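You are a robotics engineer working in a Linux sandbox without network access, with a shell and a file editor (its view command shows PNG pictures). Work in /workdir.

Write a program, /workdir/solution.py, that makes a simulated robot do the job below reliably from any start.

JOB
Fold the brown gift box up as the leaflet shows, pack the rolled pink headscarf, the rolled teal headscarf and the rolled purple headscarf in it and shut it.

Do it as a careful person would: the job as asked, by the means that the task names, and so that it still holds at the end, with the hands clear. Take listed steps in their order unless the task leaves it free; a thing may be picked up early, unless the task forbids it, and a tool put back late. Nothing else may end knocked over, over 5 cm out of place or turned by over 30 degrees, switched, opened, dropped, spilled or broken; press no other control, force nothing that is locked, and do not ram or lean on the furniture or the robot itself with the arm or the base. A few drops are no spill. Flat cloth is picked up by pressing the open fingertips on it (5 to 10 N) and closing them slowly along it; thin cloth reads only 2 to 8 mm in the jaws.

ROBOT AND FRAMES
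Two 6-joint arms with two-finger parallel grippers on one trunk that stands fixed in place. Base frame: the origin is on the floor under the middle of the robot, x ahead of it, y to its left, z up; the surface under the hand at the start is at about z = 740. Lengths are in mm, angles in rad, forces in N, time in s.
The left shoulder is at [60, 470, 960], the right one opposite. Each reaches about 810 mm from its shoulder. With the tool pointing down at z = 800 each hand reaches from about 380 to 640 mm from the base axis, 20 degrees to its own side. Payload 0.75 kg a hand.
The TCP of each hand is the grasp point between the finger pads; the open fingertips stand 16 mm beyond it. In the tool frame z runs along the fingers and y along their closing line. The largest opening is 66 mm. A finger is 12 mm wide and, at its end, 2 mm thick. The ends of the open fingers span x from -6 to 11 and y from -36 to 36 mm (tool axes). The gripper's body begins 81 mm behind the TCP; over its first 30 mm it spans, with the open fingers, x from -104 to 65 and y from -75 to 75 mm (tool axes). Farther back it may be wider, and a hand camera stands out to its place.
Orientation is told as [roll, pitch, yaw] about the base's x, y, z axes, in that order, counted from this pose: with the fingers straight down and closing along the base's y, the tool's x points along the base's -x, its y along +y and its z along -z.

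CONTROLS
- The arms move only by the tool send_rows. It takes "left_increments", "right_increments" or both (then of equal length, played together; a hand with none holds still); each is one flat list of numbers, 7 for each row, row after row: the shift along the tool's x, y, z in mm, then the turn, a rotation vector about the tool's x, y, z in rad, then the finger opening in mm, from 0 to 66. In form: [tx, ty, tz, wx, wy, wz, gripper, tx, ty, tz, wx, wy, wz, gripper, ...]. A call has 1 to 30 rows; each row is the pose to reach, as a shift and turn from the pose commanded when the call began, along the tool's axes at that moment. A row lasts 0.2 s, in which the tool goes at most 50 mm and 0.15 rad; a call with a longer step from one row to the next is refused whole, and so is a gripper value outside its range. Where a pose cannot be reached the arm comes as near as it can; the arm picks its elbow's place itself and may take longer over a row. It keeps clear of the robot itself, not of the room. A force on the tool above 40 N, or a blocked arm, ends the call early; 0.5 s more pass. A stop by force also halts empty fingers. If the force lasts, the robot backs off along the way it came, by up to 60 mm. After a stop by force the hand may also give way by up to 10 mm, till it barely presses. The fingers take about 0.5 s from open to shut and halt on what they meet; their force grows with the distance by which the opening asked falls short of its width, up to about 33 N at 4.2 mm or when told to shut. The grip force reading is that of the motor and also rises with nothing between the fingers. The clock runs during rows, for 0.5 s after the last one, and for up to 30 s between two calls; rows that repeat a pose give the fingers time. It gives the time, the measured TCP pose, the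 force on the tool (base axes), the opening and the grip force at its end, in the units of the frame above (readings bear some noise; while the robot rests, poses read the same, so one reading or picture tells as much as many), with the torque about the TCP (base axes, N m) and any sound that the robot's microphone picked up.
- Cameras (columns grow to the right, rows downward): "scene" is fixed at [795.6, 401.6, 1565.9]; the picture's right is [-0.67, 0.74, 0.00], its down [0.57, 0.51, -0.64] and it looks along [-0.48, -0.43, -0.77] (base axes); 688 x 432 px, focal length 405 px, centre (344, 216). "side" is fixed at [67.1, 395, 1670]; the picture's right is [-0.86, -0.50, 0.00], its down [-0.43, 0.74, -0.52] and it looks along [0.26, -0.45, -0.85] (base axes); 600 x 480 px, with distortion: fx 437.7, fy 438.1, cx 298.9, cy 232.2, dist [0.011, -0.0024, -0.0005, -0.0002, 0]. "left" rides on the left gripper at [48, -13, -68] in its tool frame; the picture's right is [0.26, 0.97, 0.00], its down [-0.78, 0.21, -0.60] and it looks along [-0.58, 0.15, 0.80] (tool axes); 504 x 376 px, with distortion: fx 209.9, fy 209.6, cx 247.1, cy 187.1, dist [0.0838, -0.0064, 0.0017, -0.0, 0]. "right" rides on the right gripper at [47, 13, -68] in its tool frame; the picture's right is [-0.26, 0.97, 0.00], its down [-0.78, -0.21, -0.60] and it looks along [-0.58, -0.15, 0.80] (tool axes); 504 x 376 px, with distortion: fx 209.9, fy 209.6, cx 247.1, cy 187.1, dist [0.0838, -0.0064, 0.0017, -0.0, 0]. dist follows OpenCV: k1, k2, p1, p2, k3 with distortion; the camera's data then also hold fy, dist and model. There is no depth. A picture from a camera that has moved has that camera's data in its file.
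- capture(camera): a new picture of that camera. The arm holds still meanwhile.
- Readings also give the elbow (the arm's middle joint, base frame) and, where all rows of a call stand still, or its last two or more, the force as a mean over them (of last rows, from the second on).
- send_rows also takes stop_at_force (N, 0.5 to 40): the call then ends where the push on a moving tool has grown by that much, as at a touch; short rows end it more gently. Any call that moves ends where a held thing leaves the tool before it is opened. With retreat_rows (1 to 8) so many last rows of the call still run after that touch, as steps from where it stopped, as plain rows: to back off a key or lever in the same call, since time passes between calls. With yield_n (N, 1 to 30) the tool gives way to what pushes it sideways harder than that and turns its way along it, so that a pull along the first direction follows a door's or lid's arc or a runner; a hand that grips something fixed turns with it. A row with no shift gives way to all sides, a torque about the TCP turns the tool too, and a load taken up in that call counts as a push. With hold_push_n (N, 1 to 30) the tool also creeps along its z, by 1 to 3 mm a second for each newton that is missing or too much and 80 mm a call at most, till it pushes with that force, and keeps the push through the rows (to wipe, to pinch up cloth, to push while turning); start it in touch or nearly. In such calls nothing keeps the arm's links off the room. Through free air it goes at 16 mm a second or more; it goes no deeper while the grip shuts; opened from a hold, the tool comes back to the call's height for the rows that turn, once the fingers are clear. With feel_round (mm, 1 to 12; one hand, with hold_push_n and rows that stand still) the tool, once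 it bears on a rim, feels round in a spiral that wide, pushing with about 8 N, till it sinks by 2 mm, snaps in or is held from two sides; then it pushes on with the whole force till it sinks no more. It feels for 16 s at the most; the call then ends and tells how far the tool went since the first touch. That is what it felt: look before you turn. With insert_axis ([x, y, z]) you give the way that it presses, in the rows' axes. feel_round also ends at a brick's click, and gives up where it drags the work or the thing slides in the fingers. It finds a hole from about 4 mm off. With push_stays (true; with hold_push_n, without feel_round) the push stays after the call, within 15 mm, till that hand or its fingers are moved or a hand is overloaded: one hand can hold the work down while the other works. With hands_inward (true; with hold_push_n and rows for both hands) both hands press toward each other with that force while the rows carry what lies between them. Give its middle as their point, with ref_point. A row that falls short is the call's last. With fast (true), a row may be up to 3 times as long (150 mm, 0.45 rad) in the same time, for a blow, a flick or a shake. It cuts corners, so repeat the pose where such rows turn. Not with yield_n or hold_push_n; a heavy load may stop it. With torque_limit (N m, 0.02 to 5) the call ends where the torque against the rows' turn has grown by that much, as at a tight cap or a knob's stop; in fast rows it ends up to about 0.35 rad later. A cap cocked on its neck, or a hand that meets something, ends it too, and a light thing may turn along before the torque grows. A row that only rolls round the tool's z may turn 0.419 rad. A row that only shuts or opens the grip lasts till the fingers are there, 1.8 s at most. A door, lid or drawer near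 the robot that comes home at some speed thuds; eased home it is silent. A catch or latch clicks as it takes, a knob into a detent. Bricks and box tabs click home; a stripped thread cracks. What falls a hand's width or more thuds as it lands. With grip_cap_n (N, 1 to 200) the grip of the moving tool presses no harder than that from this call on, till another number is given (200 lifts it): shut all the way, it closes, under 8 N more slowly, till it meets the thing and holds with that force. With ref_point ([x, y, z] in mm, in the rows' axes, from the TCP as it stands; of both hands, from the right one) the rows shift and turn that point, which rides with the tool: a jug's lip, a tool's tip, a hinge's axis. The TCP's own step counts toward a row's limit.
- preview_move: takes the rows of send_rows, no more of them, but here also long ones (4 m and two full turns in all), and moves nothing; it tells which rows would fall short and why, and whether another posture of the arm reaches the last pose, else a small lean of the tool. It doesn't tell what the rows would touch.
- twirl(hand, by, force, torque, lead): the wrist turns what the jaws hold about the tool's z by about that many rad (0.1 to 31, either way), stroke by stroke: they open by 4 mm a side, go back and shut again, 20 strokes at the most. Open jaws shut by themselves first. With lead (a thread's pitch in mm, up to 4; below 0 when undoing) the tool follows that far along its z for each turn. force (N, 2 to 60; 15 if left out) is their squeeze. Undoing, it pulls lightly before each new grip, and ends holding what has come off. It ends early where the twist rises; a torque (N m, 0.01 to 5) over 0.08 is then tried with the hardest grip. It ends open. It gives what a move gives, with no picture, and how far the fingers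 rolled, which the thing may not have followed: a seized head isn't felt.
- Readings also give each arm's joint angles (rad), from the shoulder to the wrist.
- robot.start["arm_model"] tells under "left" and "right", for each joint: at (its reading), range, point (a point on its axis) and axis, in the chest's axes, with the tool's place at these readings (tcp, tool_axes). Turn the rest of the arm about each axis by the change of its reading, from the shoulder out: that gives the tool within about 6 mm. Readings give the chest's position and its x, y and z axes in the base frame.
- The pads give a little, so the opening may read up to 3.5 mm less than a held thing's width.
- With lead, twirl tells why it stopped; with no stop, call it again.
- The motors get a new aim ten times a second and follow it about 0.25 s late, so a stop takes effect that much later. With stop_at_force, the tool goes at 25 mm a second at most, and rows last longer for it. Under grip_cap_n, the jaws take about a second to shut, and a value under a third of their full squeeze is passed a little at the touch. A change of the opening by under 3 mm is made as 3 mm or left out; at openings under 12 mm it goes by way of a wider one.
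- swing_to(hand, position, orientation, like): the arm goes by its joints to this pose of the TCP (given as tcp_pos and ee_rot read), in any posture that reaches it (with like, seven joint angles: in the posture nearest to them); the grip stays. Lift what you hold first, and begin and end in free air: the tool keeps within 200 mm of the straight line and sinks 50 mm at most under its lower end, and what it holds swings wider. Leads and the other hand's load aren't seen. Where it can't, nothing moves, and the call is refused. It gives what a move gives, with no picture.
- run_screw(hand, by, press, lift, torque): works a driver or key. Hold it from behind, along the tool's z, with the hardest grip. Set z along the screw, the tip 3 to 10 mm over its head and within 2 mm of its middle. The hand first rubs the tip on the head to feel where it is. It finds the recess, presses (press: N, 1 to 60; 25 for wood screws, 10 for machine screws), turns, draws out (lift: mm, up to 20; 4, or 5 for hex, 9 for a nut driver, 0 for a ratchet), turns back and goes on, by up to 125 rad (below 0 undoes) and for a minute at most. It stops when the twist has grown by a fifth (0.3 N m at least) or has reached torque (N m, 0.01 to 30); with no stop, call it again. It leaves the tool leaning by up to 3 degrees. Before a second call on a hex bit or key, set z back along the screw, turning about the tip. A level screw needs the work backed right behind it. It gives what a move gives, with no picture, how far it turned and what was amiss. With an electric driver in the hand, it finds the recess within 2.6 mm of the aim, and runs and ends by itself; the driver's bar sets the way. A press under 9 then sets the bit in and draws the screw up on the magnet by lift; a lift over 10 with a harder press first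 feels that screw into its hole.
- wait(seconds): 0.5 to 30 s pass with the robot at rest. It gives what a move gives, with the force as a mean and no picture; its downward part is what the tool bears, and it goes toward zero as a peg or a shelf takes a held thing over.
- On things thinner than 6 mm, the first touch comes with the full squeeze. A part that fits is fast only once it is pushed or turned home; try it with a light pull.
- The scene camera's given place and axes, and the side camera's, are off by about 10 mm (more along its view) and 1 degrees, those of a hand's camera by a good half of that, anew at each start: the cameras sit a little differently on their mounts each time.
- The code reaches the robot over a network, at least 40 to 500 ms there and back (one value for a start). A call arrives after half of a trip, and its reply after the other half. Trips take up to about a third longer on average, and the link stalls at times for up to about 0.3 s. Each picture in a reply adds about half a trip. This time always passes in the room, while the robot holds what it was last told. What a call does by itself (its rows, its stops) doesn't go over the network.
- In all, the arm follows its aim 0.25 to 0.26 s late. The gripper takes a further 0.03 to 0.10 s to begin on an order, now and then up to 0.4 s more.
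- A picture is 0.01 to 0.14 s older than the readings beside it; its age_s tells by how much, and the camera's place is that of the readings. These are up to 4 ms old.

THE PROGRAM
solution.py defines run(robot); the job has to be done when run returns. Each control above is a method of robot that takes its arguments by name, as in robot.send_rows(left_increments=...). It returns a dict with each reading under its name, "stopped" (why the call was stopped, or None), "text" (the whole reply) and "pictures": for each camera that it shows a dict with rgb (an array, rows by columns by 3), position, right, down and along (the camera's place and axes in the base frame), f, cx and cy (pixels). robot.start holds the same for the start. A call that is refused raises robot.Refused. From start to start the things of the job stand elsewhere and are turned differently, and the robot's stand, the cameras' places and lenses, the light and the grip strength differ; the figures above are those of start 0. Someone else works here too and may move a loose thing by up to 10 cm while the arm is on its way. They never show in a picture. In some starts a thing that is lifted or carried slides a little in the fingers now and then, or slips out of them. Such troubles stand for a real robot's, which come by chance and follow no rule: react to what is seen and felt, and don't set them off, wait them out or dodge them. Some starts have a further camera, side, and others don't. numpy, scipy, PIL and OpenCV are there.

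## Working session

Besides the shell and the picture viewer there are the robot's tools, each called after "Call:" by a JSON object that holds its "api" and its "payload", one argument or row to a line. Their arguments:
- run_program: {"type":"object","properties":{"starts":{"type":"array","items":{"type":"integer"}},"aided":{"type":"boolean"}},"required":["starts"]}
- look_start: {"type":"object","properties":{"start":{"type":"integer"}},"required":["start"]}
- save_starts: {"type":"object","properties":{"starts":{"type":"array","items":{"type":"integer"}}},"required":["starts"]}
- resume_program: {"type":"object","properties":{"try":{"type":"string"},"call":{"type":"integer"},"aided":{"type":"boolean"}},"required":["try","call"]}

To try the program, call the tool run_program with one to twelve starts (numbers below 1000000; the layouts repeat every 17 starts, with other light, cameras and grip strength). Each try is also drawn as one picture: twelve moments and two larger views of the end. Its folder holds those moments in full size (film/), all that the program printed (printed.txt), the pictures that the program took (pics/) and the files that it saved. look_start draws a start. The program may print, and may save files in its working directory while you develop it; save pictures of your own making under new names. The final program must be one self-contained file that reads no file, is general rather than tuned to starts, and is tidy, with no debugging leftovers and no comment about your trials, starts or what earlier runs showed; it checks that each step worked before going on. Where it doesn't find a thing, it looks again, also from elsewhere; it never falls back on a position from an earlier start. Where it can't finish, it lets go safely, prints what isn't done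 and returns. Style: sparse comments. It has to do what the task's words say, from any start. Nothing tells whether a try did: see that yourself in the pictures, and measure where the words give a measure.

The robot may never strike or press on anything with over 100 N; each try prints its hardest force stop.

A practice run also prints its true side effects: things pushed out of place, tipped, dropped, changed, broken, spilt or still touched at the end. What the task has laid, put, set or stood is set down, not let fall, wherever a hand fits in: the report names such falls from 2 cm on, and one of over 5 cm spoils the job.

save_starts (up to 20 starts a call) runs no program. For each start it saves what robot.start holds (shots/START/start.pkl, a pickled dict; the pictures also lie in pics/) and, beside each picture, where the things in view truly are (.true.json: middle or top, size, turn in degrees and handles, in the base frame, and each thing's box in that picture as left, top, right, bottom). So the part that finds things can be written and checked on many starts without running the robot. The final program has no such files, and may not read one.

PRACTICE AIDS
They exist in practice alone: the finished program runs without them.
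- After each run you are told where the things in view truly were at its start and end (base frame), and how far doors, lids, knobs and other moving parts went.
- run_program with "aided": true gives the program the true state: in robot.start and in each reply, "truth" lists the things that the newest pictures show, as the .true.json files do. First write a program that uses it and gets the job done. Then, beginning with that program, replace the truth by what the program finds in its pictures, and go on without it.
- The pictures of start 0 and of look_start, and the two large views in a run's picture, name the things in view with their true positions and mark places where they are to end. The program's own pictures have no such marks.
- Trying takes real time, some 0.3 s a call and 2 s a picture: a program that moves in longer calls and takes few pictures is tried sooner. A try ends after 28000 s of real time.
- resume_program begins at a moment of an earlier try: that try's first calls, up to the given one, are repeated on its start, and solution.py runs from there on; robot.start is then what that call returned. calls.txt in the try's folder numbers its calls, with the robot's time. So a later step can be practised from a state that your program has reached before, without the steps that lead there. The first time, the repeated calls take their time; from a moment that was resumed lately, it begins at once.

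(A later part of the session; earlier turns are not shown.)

```bash
cd /workdir && ls && cat build.sh && wc -l src/* dev/*
```

```text
__pycache__
backup
build.sh
dev
pics
runs
shots
solution.py
src
start0
tab.py
#!/bin/bash
cd /workdir; cat src/*.py "$@" > solution.py; python3 -m py_compile solution.py
   147 src/10_kin.py
   115 src/20_rig.py
    94 src/30_view.py
   155 src/40_box.py
   120 src/45_room.py
   227 src/50_moves.py
   272 src/60_fold.py
   144 src/70_lid.py
    30 dev/base0.py
    49 dev/base1.py
   240 dev/calib.pkl
    67 dev/cam.py
   135 dev/dbg.py
    26 dev/dry.py
    36 dev/errfit.py
     5 dev/exp.py
    69 dev/fing.py
    21 dev/kin.py
   137 dev/lib.py
    28 dev/maps.py
    12 dev/mont.py
  2129 total
```

```bash
cd /workdir && cat src/00* src/10_kin.py src/20_rig.py
```

```text
"""Folds a mailer box from its flat blank, packs three rolled scarves in it and shuts it."""
import re
from itertools import product

import cv2
import numpy as np
from scipy.ndimage import map_coordinates
from scipy.optimize import least_squares
from scipy.spatial.transform import Rotation

TABLE = 740.0
UP = np.array([0.0, 0.0, 1.0])
rad = np.radians


class Failed(Exception):
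    pass


# ---------------------------------------------------------------- geometry

def vec(*v):
    return np.array(v, float)


def unit(v):
    return v / (np.linalg.norm(v, axis=-1, keepdims=True) + 1e-12)


def turn(v):
    return cv2.Rodrigues(np.asarray(v, float))[0]


def turn_of(R):
    return Rotation.from_matrix(R).as_rotvec()


def rot_y(a):
    c, s = np.cos(a), np.sin(a)
    return np.array([[c, 0, s], [0, 1, 0], [-s, 0, c]])


def rot_z(a):
    c, s = np.cos(a), np.sin(a)
    return np.array([[c, -s, 0], [s, c, 0], [0, 0, 1]])


def aim(z, x):
    """Tool axes with the fingers along z and the camera side towards x."""
    z = unit(vec(*z))
    x = unit(vec(*x) - z * np.dot(x, z))
    return np.stack([x, np.cross(z, x), z], 1)


def wrap(a, period=2 * np.pi):
    return (a + period / 2) % period - period / 2


# ---------------------------------------------------------------- arms

UPPER, FORE, TOOL, CRANK = 305.94, 300.0, 199.7, 0.1974
Q_LOW = vec(-2.9, -1.7, 0.33, -2.9, 0.25, -2.95)
Q_HIGH = vec(2.9, 1.17, 3.0, 2.9, 2.12, 2.95)
STIFF = vec(70, 190, 190, 60, 110, 20)
BAND = vec(7, 12, 7, 4, 4, 7) / 1000
SAG = vec(0, 10, 3, 0, 4, 0) / 1000
TIP_X, TIP_Z = 2.6, 16.0


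class Hand:
    """One arm. Its joints read off by `offset`, and trail their aim by `sag` and friction."""

    def __init__(self, name, reading):
        self.name = name
        self.side = 1 if name == "left" else -1
        self.shoulder = vec(60, 470 * self.side, 960)
        self.offset, self.shift, self.lean = np.zeros(6), np.zeros(3), np.eye(3)
        self.eye = vec(47.65, -12.75 * self.side, -68.4)
        self.eye_axes = np.array([[0.2558 * self.side, 0.9667, 0], [-0.7757, 0.2053 * self.side, -0.5967],
                                  [-0.5769, 0.1526 * self.side, 0.8024]]).T
        self.sag, self.way, self.load = SAG.copy(), np.zeros(6), np.zeros(6)
        self.read(reading)
        self.aimed = self.q.copy()
        self.goal = self.q.copy()
        self.grip, self.holding = float(np.clip(self.width, 0, 66)), None

    def read(self, r):
        mirror = vec(-1, 1, 1, -1, 1, -1) if self.side > 0 else 1
        self.q = np.array(r[self.name + "_joint angles"])[[0, 1, 3, 4, 5, 6]] * mirror
        self.width = r[self.name + "_width"]
        self.squeeze = r[self.name + "_grip_force"]
        self.force = np.array(r[self.name + "_force"], float)

    def chain(self, q):
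        base = rot_z(q[0])
        fore = base @ rot_y(q[1] + q[2])
        R = fore @ rot_z(q[3]) @ rot_y(q[4]) @ rot_z(q[5])
        elbow = UPPER * (base @ rot_y(q[1] + CRANK))[:, 2]
        return elbow, elbow + FORE * fore[:, 2], R

    def nominal(self, q):
        _, wrist, R = self.chain(q)
        return self.shoulder + wrist + TOOL * R[:, 2], R

    def pose(self, q=None):
        _, wrist, R = self.chain((self.q if q is None else q) + self.offset)
        return self.shoulder + self.shift + self.lean @ (wrist + TOOL * R[:, 2]), self.lean @ R

    def solve(self, p, R):
        """The joint readings for a true pose, or None if it is out of reach."""
        w = self.lean.T @ (p - TOOL * R[:, 2] - self.shoulder - self.shift)
        d = np.linalg.norm(w)
        if not 100 < d < UPPER + FORE - 0.1:
            return None
        swing, dip = np.arctan2(w[1], w[0]), np.arctan2(np.hypot(w[0], w[1]), w[2])
        upper = dip - np.arccos((UPPER ** 2 + d * d - FORE ** 2) / (2 * UPPER * d))
        fore = dip + np.arccos((FORE ** 2 + d * d - UPPER ** 2) / (2 * FORE * d))
        M = (self.lean @ rot_z(swing) @ rot_y(fore)).T @ R
        q = vec(swing, upper - CRANK, fore - upper + CRANK, np.arctan2(M[1, 2], M[0, 2]),
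                np.arccos(np.clip(M[2, 2], -1, 1)), np.arctan2(M[2, 1], -M[2, 0])) - self.offset
        return q if np.all((q > Q_LOW) & (q < Q_HIGH)) else None

    def jacobian(self, q, point=(TIP_X, 0, TIP_Z)):
        at = lambda p, R: p + R @ point
        here = at(*self.nominal(q))
        return np.stack([(at(*self.nominal(q + e)) - here) * 1e4 for e in np.eye(6) * 1e-4], 1)

    def stride(self, path, length):
        """The longest step on a joint path, as a share of what a row may go."""
        poses = [self.nominal(q) for q in path]
        return max(max(np.linalg.norm(b - a) / length, np.linalg.norm(turn_of(A.T @ B)) / 0.135)
                   for (a, A), (b, B) in zip(poses, poses[1:]))

    def learn(self, change):
        self.sag = np.clip(self.sag + change, SAG - 0.02, SAG + 0.02)

    def tip(self):
        p, R = self.pose()
        return p + R @ (TIP_X, 0, TIP_Z)

    def drift(self):
        """How far the box has dragged a hand that holds it down."""
        return np.zeros(3) if self.holding is None else (self.tip() - self.anchor) * (1, 1, 0)

    def eye_pose(self, q=None):
        p, R = self.pose(q)
        return p + R @ self.eye, R @ self.eye_axes


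class Rig:
    """Plays joint paths on the robot, leading each joint by its friction."""

    def __init__(self, robot):
        self.robot = robot
        self.left, self.right = self.hands = [Hand(n, robot.start) for n in ("left", "right")]
        self.heard = ""

    def other(self, hand):
        return self.right if hand is self.left else self.left

    def note(self, reply):
        for hand in self.hands:
            hand.read(reply)
        self.heard += " ".join(line for line in reply["text"].split("\n") if "click" in line)
        return reply

    @staticmethod
    def lead(hand, path, push):
        aims, here, way = [], hand.q, hand.way
        forces = np.broadcast_to(0 if push is None else push, (len(path), 3))
        for i, (q, _) in enumerate(path):
            step = q - here
            moving = (np.abs(step) > 0.0015) & (hand.holding is None)
            way = np.where(moving, np.sign(step), way if i or hand.holding is not None else 0)
            here = np.where(moving, q, here)
            a = q - hand.sag + BAND * way + hand.load
            if push is not None:
                a = a + hand.jacobian(q).T @ forces[i] / 1000 / STIFF
            aims.append(a)
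        hand.way = way
        return aims

    def play(self, paths, push=None, **options):
        """paths: {hand: [(joints, opening), ...]}; push: {hand: force that its tips put on the world}."""
        push = push or {}
        count = max(map(len, paths.values()))
        paths = {h: list(p) + [p[-1]] * (count - len(p)) for h, p in paths.items()}
        before = {h: h.q.copy() for h in paths}
        aims = {h: self.lead(h, p, push.get(h)) for h, p in paths.items()}
        self.stream({h: list(zip(aims[h], [grip for _, grip in paths[h]])) for h in paths}, options)
        for h, path in paths.items():
            h.goal = path[-1][0]
            if h not in push and not h.load.any():
                moved = (np.abs(h.q - before[h]) > 0.004) & (h.way != 0)
                h.learn(np.where(moved, 0.4, 0) * np.clip(h.q - h.goal, -0.015, 0.015))

    def stream(self, aims, options, first=44):
        """Sends aims as rows of legal length, and goes on where a call ended because a grip lost touch."""
        rows = {h: [(h.aimed, h.grip)] for h in aims}
        for i, targets in enumerate(zip(*aims.values())):
            parts = 0
            while not parts or max(h.stride(line, 44 if i else first) for h, line in lines.items()) > 1:
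                parts += 1
                lines = {h: np.linspace(rows[h][-1][0], q, parts + 1) for h, (q, _) in zip(aims, targets)}
            for h, (_, grip) in zip(aims, targets):
                rows[h] += [(q, grip) for q in lines[h][1:]]
        for i in range(1, len(rows[h]), 30):
            args = {}
            for h in rows:
                p0, R0 = h.nominal(h.aimed)
                flat = []
                for a, grip in rows[h][i:i + 30]:
                    p, R = h.nominal(a)
                    flat += [*(R0.T @ (p - p0)), *turn_of(R0.T @ R), np.clip(grip, 0, 66)]
                args[h.name + "_increments"] = [float(x) for x in flat]
                h.aimed, h.grip = a, grip
            reply = self.note(self.robot.send_rows(**args, **options))
            if not reply["stopped"] and "out of reach" not in reply["text"]:
                continue
            self.trouble(reply)
            if lost := re.search(r"stopped in row (\d+).*left the tool", reply["text"]):
                rest = {h: path[i + int(lost[1]) - 1:] for h, path in rows.items()}
                count = len(rest[h])
                for h in self.hands:
                    rest.setdefault(h, [(h.aimed, h.grip)] * count)
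                    h.aimed = h.q.copy()
                return self.stream(rest, options, first=9)
            self.realign()
            raise Failed(reply["stopped"] or "a pose was out of reach")

    def realign(self):
        """After a call that was cut short, tells each arm to stay where it is."""
        for hand in self.hands:
            hand.aimed, hand.goal, hand.load = hand.q.copy(), hand.q.copy(), np.zeros(6)
            p, R = hand.nominal(hand.q)
            angles = Rotation.from_matrix(R * (-1, 1, -1)).as_euler("xyz")
            try:
                self.note(self.robot.swing_to(hand=hand.name, position=p.tolist(), orientation=angles.tolist()))
            except self.robot.Refused:
                pass

    def trouble(self, reply):
        pass

    def settle(self, *hands, within=1.2, tries=4):
        for _ in range(tries):
            off = [h for h in hands if self.miss(h) > within]
            if not off:
                return
            for h in off:
                stuck = np.abs(h.q - h.goal) > 0.002
                h.learn(np.where(stuck, 0.5, 0) * np.clip(h.q - h.goal, -0.01, 0.01))
            self.play({h: [(h.goal, h.grip)] for h in off})

    @staticmethod
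    def miss(hand):
        (p, R), (g, G) = hand.pose(), hand.pose(hand.goal)
        return max(np.linalg.norm(p + R @ (0, y, TIP_Z) - g - G @ (0, y, TIP_Z)) for y in (-30, 30))

    def picture(self, hand):
        data = self.robot.capture(camera=hand.name)["pictures"][hand.name]
        return View(data, hand)cat: 'src/00*': No such file or directory
```

```bash
cd /workdir && cat src/30_view.py src/40_box.py src/45_room.py
```

```text
# ---------------------------------------------------------------- pictures

def sample(image, uv, order=1):
    return map_coordinates(image, [uv[..., 1], uv[..., 0]], order=order, mode="nearest")


def peak(score, steps):
    """Place and height of the best score along each row, to a fraction of a step."""
    k = score.argmax(1).clip(1, len(steps) - 2)
    a, b, c = (score[np.arange(len(k)), k + d] for d in (-1, 0, 1))
    return steps[k] + (steps[1] - steps[0]) * np.clip(0.5 * (a - c) / np.minimum(a - 2 * b + c, -1e-6), -1, 1), b


class View:
    def __init__(self, data, hand=None):
        self.rgb = np.asarray(data["rgb"])
        self.focal = vec(data["f"], data.get("fy", data["f"]))
        self.centre = vec(data["cx"], data["cy"])
        self.dist = np.array(data.get("dist", np.zeros(5)), float)
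        self.hand = hand
        if hand:
            self.q, self.width = hand.q.copy(), hand.width
            self.p, self.R = hand.eye_pose()
        else:
            self.p = np.array(data["position"], float)
            self.R = np.stack([data[k] for k in ("right", "down", "along")], 1).astype(float)
        f = cv2.GaussianBlur(self.rgb.astype(np.float32), (0, 0), 0.8)
        self.smooth = f
        self.warm, self.light = f[..., 0] - f[..., 2], f.mean(2)
        dark = (f.max(2) < 0.42 * np.percentile(f.max(2), 75)).astype(np.uint8)
        dark = cv2.morphologyEx(dark, cv2.MORPH_OPEN, np.ones((7, 7), np.uint8))
        self.hidden = cv2.dilate(dark, np.ones((9, 9), np.uint8))

    def project(self, points, p=None, R=None):
        c = (points - (self.p if p is None else p)) @ (self.R if R is None else R)
        xy = c[..., :2] / np.maximum(c[..., 2:], 1e-3)
        x, y = xy[..., 0], xy[..., 1]
        k1, k2, p1, p2, k3 = self.dist
        r = np.minimum(x * x + y * y, 4)
        s = 1 + r * (k1 + r * (k2 + r * k3))
        bent = np.stack([x * s + 2 * p1 * x * y + p2 * (r + 2 * x * x), y * s + p1 * (r + 2 * y * y) + 2 * p2 * x * y], -1)
        return self.centre + self.focal * bent

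    def inside(self, uv, margin=4):
        h, w = self.light.shape
        return (uv[..., 0] > margin) & (uv[..., 0] < w - 1 - margin) & (uv[..., 1] > margin) & (uv[..., 1] < h - 1 - margin)

    def clear(self, uv):
        return self.inside(uv) & (sample(self.hidden, uv, 0) == 0)


def finger_corners(width, sign, length=32):
    return np.array([(x, sign * (width / 2 + 0.22 + 0.082 * d + t), TIP_Z - d) for d in (0, length)
                     for x in (-2.3 - 0.32 * d, 7.6 + 0.237 * d) for t in (0, 2.1 + 0.266 * d)])


def finger_edges(view, eye, axes, reach):
    """Points on the fingers' outline (tool frame), where each is seen, and the edge's normal there."""
    points, ahead, middles = [], [], []
    for sign in (-1, 1):
        corners = finger_corners(view.width, sign)
        uv = view.project(corners, eye, axes)
        hull = cv2.convexHull(uv.astype(np.float32), returnPoints=False).ravel()
        for a, b in zip(hull, np.roll(hull, -1)):
            length = np.linalg.norm(uv[a] - uv[b])
            if min(a, b) < 4 and length > 8:
                for t in np.arange(3, length - 2.9, 2 if length < 30 else 4) / length:
                    points.append(corners[a] + (corners[b] - corners[a]) * t)
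                    ahead.append(points[-1] + (corners[b] - corners[a]) * 0.01)
                    middles.append(uv.mean(0))
    points = np.array(points)
    uv = view.project(points, eye, axes)
    n = unit(view.project(np.array(ahead), eye, axes) - uv)[:, ::-1] * (1, -1)
    n *= np.sign(((uv - middles) * n).sum(1))[:, None]
    steps = np.arange(-reach, reach + 0.1, 0.5)
    line = uv[:, None] + steps[:, None] * n[:, None]
    level = np.log(view.light + 15)
    off, rise = peak(sample(level, line + n[:, None]) - sample(level, line - n[:, None]), steps)
    ok = rise > 0.15
    return points[ok], (uv + off[:, None] * n)[ok], n[ok]


def fit_eye(hand, views):
    """Finds the hand camera's true place on the gripper from the fingers' outline."""
    x = np.zeros(6)
    place = lambda x: (hand.eye + x[:3], turn(x[3:]) @ hand.eye_axes)
    for reach in (26, 16, 8, 4, 3):
        seen = [finger_edges(v, *place(x), reach) for v in views]
        error = lambda x: np.concatenate([((v.project(P, *place(x)) - uv) * n).sum(1) / np.sqrt(len(views))
                                          for v, (P, uv, n) in zip(views, seen)] + [x[:3] / 6, x[3:] / 0.012])
        x = least_squares(error, x, loss="cauchy", f_scale=max(reach / 8, 0.5), x_scale="jac").x
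    hand.eye, hand.eye_axes = place(x)


# ---------------------------------------------------------------- the box

CARD = 3.0


def mirrored(half):
    return half + [(-x, y) for x, y in half[::-1]]


def box_panels():
    """name: (parent, a point on its crease, its way out from the crease, outline), all in the flat blank."""
    panels = {
        "base": (None, (0, 0), (0, 0), mirrored([(96.5, -71.5), (96.5, 71.5)])),
        "front": ("base", (0, -71.5), (0, -1), mirrored([(98, -119.5), (98, -71.5)])),
        "top": ("front", (0, -119.5), (0, -1), mirrored([(93.7, -126.3), (94, -119.5)])),
        "inner": ("top", (0, -126.3), (0, -1), mirrored([(91, -172), (93.7, -126.3)])),
        "back": ("base", (0, 71.5), (0, 1), mirrored([(96.7, 71.5), (96.7, 119.5)])),
        "lid": ("back", (0, 119.5), (0, 1), mirrored([(93, 119.5), (93, 252.7)])),
        "flap": ("lid", (0, 252.7), (0, 1), mirrored([(87, 252.7), (76, 292.5)])),
    }
    for s, tag in ((1, "+"), (-1, "-")):
        shape = lambda *corners: [(s * x, y) for x, y in corners][::s]
        panels["side" + tag] = ("base", (s * 96.5, 0), (s, 0), shape((96.5, -68), (144.5, -68), (144.5, 68), (96.5, 68)))
        panels["front ear" + tag] = ("side" + tag, (0, -68), (0, -1),
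                                     shape((100, -68), (100, -127.2), (133.3, -127.2), (142.8, -108), (142.8, -68)))
        panels["back ear" + tag] = ("side" + tag, (0, 68), (0, 1),
                                    shape((100, 68), (142.8, 68), (142.8, 104.5), (133, 124), (100, 124)))
        panels["wing" + tag] = ("lid", (s * 92, 0), (s, 0), shape((93, 126.3), (101, 128), (110, 134.3), (120, 147),
                                                                  (132, 169.5), (132, 231), (93, 245.8)))
    return panels


PANELS = box_panels()
RIM = [(0, -172), (35, -172), (37, -175), (69, -175), (71, -172), (91, -172), (94, -119.5), (98, -119.5), None,
       (100, -127.2), (133.3, -127.2), (142.8, -108), (142.8, -68), (144.5, -68), (144.5, 68), (142.8, 68),
       (142.8, 104.5), (133, 124), (100, 124), None, (93, 126.3), (101, 128), (110, 134.3), (120, 147), (132, 169.5),
       (132, 231), (93, 245.8), (93, 252.7), (87, 252.7), (76, 292.5), (0, 292.5), None,
       (35, -67), (35, -62.3), (71, -62.3), (71, -67), (35, -67)]


def rim_points(step=4):
    """Points on the flat blank's upper rim and the way out of the card at each."""
    points, outs = [], []
    for a, b in zip(RIM, RIM[1:]):
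        if a and b and (length := np.hypot(b[0] - a[0], b[1] - a[1])) > 12:
            t = (vec(*b) - a) / length
            for s in np.arange(3, length - 2.9, step):
                for side in (1, -1):
                    points.append((*((a + t * s) * (side, 1)), CARD))
                    outs.append((side * t[1], -t[0], 0))
    return np.array(points), np.array(outs)


RIM_POINTS, RIM_OUTS = rim_points()


class Box:
    def __init__(self, x, y, yaw, angles=None):
        self.x, self.y, self.yaw = x, y, yaw
        self.angles = dict.fromkeys(PANELS, 0.0) | (angles or {})

    def copy(self, **angles):
        return Box(self.x, self.y, self.yaw, self.angles | angles)

    @property
    def R(self):
        return rot_z(self.yaw)

    def at(self, *p):
        return vec(self.x, self.y, TABLE) + np.asarray(p[0] if len(p) == 1 else p, float) @ self.R.T

    def way(self, *d):
        return self.R @ vec(*d)

    def frames(self):
        """For each panel the turn and shift that take it from the flat blank into the room."""
        frames = {"base": (self.R, self.at(0, 0, 0))}
        for name, (parent, crease, out, _) in PANELS.items():
            if parent:
                R, t = frames[parent]
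                fold = turn(vec(out[1], -out[0], 0) * rad(self.angles[name]))
                pivot = vec(*crease, CARD / 2)
                frames[name] = R @ fold, t + R @ (pivot - fold @ pivot)
        return frames

    def points(self, names=PANELS):
        frames = self.frames()
        return np.vstack([PANEL_POINTS[n] @ frames[n][0].T + frames[n][1] for n in names])


def panel_points(outline, step=10):
    corners = np.array(outline, np.float32)
    axes = [np.linspace(a, b, int((b - a) / step) + 2) for a, b in zip(corners.min(0), corners.max(0))]
    grid = [(x, y) for x in axes[0] for y in axes[1] if cv2.pointPolygonTest(corners, (x, y), True) > -0.1]
    return np.array([(x, y, CARD / 2) for x, y in grid + outline])


PANEL_POINTS = {name: panel_points(panel[3]) for name, panel in PANELS.items()}


def fit_flat(view, box, reaches=(24, 16, 10, 6, 4, 3, 3)):
    """The camera's true pose, fitted to the flat blank's rim: place, axes, information and points used."""
    P, out = box.at(RIM_POINTS), RIM_OUTS @ box.R.T
    along = np.cross(out, UP)
    p, R = view.p, view.R
    for reach in reaches:
        uv = view.project(P, p, R)
        n = unit(view.project(P + along / 2, p, R) - uv)[:, ::-1] * (1, -1)
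        n *= np.sign(((view.project(P + out / 2, p, R) - uv) * n).sum(1))[:, None]
        steps = np.arange(-reach, reach + 0.1, 0.5)
        line = uv[:, None] + steps[:, None] * n[:, None]
        drop = sample(view.warm, line - 1.5 * n[:, None]) - sample(view.warm, line + 1.5 * n[:, None])
        off, height = peak(drop * view.clear(line), steps)
        ok = (height > 12) & view.clear(uv) & ((P - p) @ R[:, 2] > 20)
        J = np.stack([((view.project(P, p + e[:3], turn(e[3:]) @ R) - uv) * n).sum(1) / e.sum()
                      for e in np.diag([0.1] * 3 + [1e-4] * 3)], 1)
        weight = ok * 1.0
        for _ in range(8):
            info = (J.T * weight) @ J
            x = np.linalg.solve(info + np.diag([1e-3] * 3 + [100] * 3) * reach, (J.T * weight) @ off)
            weight = ok / (1 + ((off - J @ x) / max(reach / 8, 0.5)) ** 2)
        p, R = p + x[:3], turn(x[3:]) @ R
    return p, R, info, int((weight > 0.5).sum())


def calibrate(hands, views, box):
    """Finds both arms' reading errors and the blank's place from hand pictures of the flat blank."""
    fits = []
    for view in views:
        view.p, view.R = view.hand.eye_pose(view.q)
        p, R, info, count = fit_flat(view, box)
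        if count > 50:
            spread = np.linalg.inv(info + np.diag([1e-4] * 3 + [1] * 3)) * 0.3 + np.diag([0.6 ** 2] * 3 + [0.0015 ** 2] * 3)
            fits.append((view, p, R, np.linalg.cholesky(np.linalg.inv(spread)).T))
    prior = vec(*[.012, .008, .008, .05, .035, .03, 9, 9, 1.5, .003, .003, .008, .008, .008] * 2, 50, 50, .3)
    eyes = [(h.eye, h.eye_axes) for h in hands]
    tip, middle = vec(TIP_X, 0, TIP_Z), box.at(0, 0, 0)

    def errors(x):
        for h, (eye, axes), v in zip(hands, eyes, (x[:14], x[14:28])):
            h.offset, h.shift, h.lean = v[:6].copy(), v[6:9].copy(), turn([v[9], v[10], 0])
            h.eye, h.eye_axes = tip + turn(v[11:]) @ (eye - tip), turn(v[11:]) @ axes
        B = rot_z(x[30])
        out = []
        for view, p, R, weight in fits:
            q, Q = view.hand.eye_pose(view.q)
            out.append(weight @ np.r_[B.T @ (q - middle - (x[28], x[29], 0)) + middle - p, turn_of(B.T @ Q @ R.T)])
        return np.concatenate(out + [x / prior])

    x = least_squares(errors, np.zeros(31), loss="soft_l1", f_scale=1.5, x_scale=prior).x
    misfit = np.sqrt((errors(x)[:-31].reshape(-1, 6) ** 2).mean(1))
    good = [f[0] for f, m in zip(fits, misfit) if m < 2.5]
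    return Box(box.x + x[28], box.y + x[29], box.yaw + x[30]), good, misfit


# ---------------------------------------------------------------- clearance

def solid_gap(points, low, high):
    """Signed distance from each point to the nearest of some upright blocks."""
    d = np.maximum(low - points[:, None], points[:, None] - high)
    return (np.linalg.norm(np.maximum(d, 0), axis=2) + np.minimum(d.max(2), 0)).min(1)


def skin(low, high, step=22):
    """Points on a block's edges."""
    axes = [np.linspace(a, b, int((b - a) / step) + 2) for a, b in zip(low, high)]
    grid = np.stack(np.meshgrid(*axes), -1).reshape(-1, 3)
    return grid[((grid == low) | (grid == high)).sum(1) >= 2]


BODY = np.array([[(-104, -75, -135), (65, 75, -81)], [(25, -35, -90), (68, 35, -58)], [(-45, -45, -240), (45, 45, -135)]], float)
BODY_SKIN = np.vstack([skin(*block) for block in BODY])
PLATE = np.array([[(-300, -600, 780), (170, 600, 840)], [(-20, 390, 840), (140, 550, 1000)],
                  [(-20, -550, 840), (140, -390, 1000)]], float)


def finger_gap(points, width):
    """Signed distance from points in the tool frame to the tapering fingers."""
    x, y, d = points[:, 0], np.abs(points[:, 1]) - width / 2, TIP_Z - points[:, 2]
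    along = np.clip(d, 0, 97)
    wide = np.minimum(along, 70)
    out = np.stack([0.95 * np.maximum(-2.3 - 0.32 * wide - x, x - 7.6 - 0.237 * wide), np.maximum(-d, d - 97),
                    np.maximum(0.22 + 0.082 * along - y, 0.95 * (y - np.minimum(2.3 + 0.348 * along, 75 - width / 2)))], 1)
    return np.linalg.norm(np.maximum(out, 0), axis=1) + np.minimum(out.max(1), 0)


class Shape:
    """One arm in one posture."""

    def __init__(self, hand, q, width):
        self.p, self.R = hand.pose(q)
        self.width = width
        elbow, wrist, _ = hand.chain(q)
        self.forearm = hand.shoulder + wrist + np.linspace(0, 1, 7)[:, None] * (elbow - wrist)
        self.body = self.p + BODY_SKIN @ self.R.T
        self.fingers = self.p + np.vstack([finger_corners(width, s, d) for s in (-1, 1) for d in (30, 65)]) @ self.R.T

    def gap(self, points):
        points = points[np.linalg.norm(points - self.p + 80 * self.R[:, 2], axis=1) < 230]
        if not len(points):
            return 99.0
        points = (points - self.p) @ self.R
        return min(solid_gap(points, BODY[:, 0], BODY[:, 1]).min(), finger_gap(points, self.width).min())

    def gap_to_arm(self, other):
        between = np.linalg.norm(self.forearm[:, None] - other.forearm, axis=2).min() - 90
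        return min(self.gap(np.vstack([other.body, other.fingers])), other.gap(np.vstack([self.body, self.fingers])),
                   self.gap(other.forearm) - 45, other.gap(self.forearm) - 45, between)


class Leaflet:
    """The leaning card on its stand: the middle of its foot, and the way it leans back."""
    WIDTH, DEPTH, HEIGHT, LEAN = 420.0, 193.0, 265.0, rad(35)

    def __init__(self, x, y, yaw):
        self.foot, self.R = vec(x, y, TABLE), rot_z(yaw)

    def gap(self, points):
        x, y, z = ((points - self.foot) @ self.R).T
        d = np.stack([np.maximum(z * np.sin(self.LEAN) - x * np.cos(self.LEAN), x - self.DEPTH - 20),
                      np.abs(y) - self.WIDTH / 2, z - self.HEIGHT], 1)
        return np.linalg.norm(np.maximum(d, 0), axis=1) + np.minimum(d.max(1), 0)


def room_gap(shape, leaflet):
    """How far an arm is from the table, the robot's own stand and the leaflet."""
    points = np.vstack([shape.body, shape.fingers])
    gaps = [shape.body[:, 2].min() - TABLE, solid_gap(points, PLATE[:, 0], PLATE[:, 1]).min(),
            solid_gap(shape.forearm[:4], PLATE[:, 0], PLATE[:, 1]).min() - 40]
    if leaflet:
        gaps += [leaflet.gap(points).min(), leaflet.gap(shape.forearm).min() - 45]
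    return min(gaps)


def ease(hand, q):
    """How far a posture is from the ends of the arm's range, about in millimetres."""
    return min(100 * (q - Q_LOW).min(), 100 * (Q_HIGH - q).min())


def touch_pose(point, R, finger=0, width=0.0):
    """The tool pose that puts a fingertip's lowest corner (finger 0: the point between both) on a point."""
    x = TIP_X - 4.95 * np.clip(R[2, 0] * 10, -1, 1)
    return point - R @ vec(x, finger * (width / 2 + 0.22), TIP_Z), R


def between(a, b, step):
    """Poses from a to b on the straight line, without a."""
    (p0, R0), (p1, R1) = a, b
    r = turn_of(R0.T @ R1)
    n = int(np.ceil(max(np.linalg.norm(p1 - p0) / step, np.linalg.norm(r) * 300 / step, 1)))
    return [(p0 + (p1 - p0) * t, R0 @ turn(r * t)) for t in np.arange(1, n + 1) / n]


def joint_line(a, b, step=0.09):
    n = int(np.ceil(max(np.abs((b - a) * (1.3, 1.3, 1.3, 0.8, 0.8, 0.7)).max() / step, 1)))
    return [a + (b - a) * t for t in np.arange(1, n + 1) / n]


def raised(pose, by):
    return pose[0] + by * UP, pose[1]


FINGER_EDGES = np.vstack([finger_corners(0, s, d)[4:] for s in (-1, 1) for d in range(0, 70, 2)])


def backed(pose, box, name, width=0.0):
    """Backs the fingers off a panel's outer face until they just touch it; also tells how far."""
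    (p, R), (F, t) = pose, box.frames()[name]
    points = (p + (FINGER_EDGES + np.sign(FINGER_EDGES) * (0, width / 2, 0)) @ R.T - t) @ F
    corners = np.array(PANELS[name][3])
    over = np.all((points[:, :2] > corners.min(0)) & (points[:, :2] < corners.max(0)), axis=1)
    depth = points[over, 2].max(initial=0)
    return (p - depth * F[:, 2], R), depth
```

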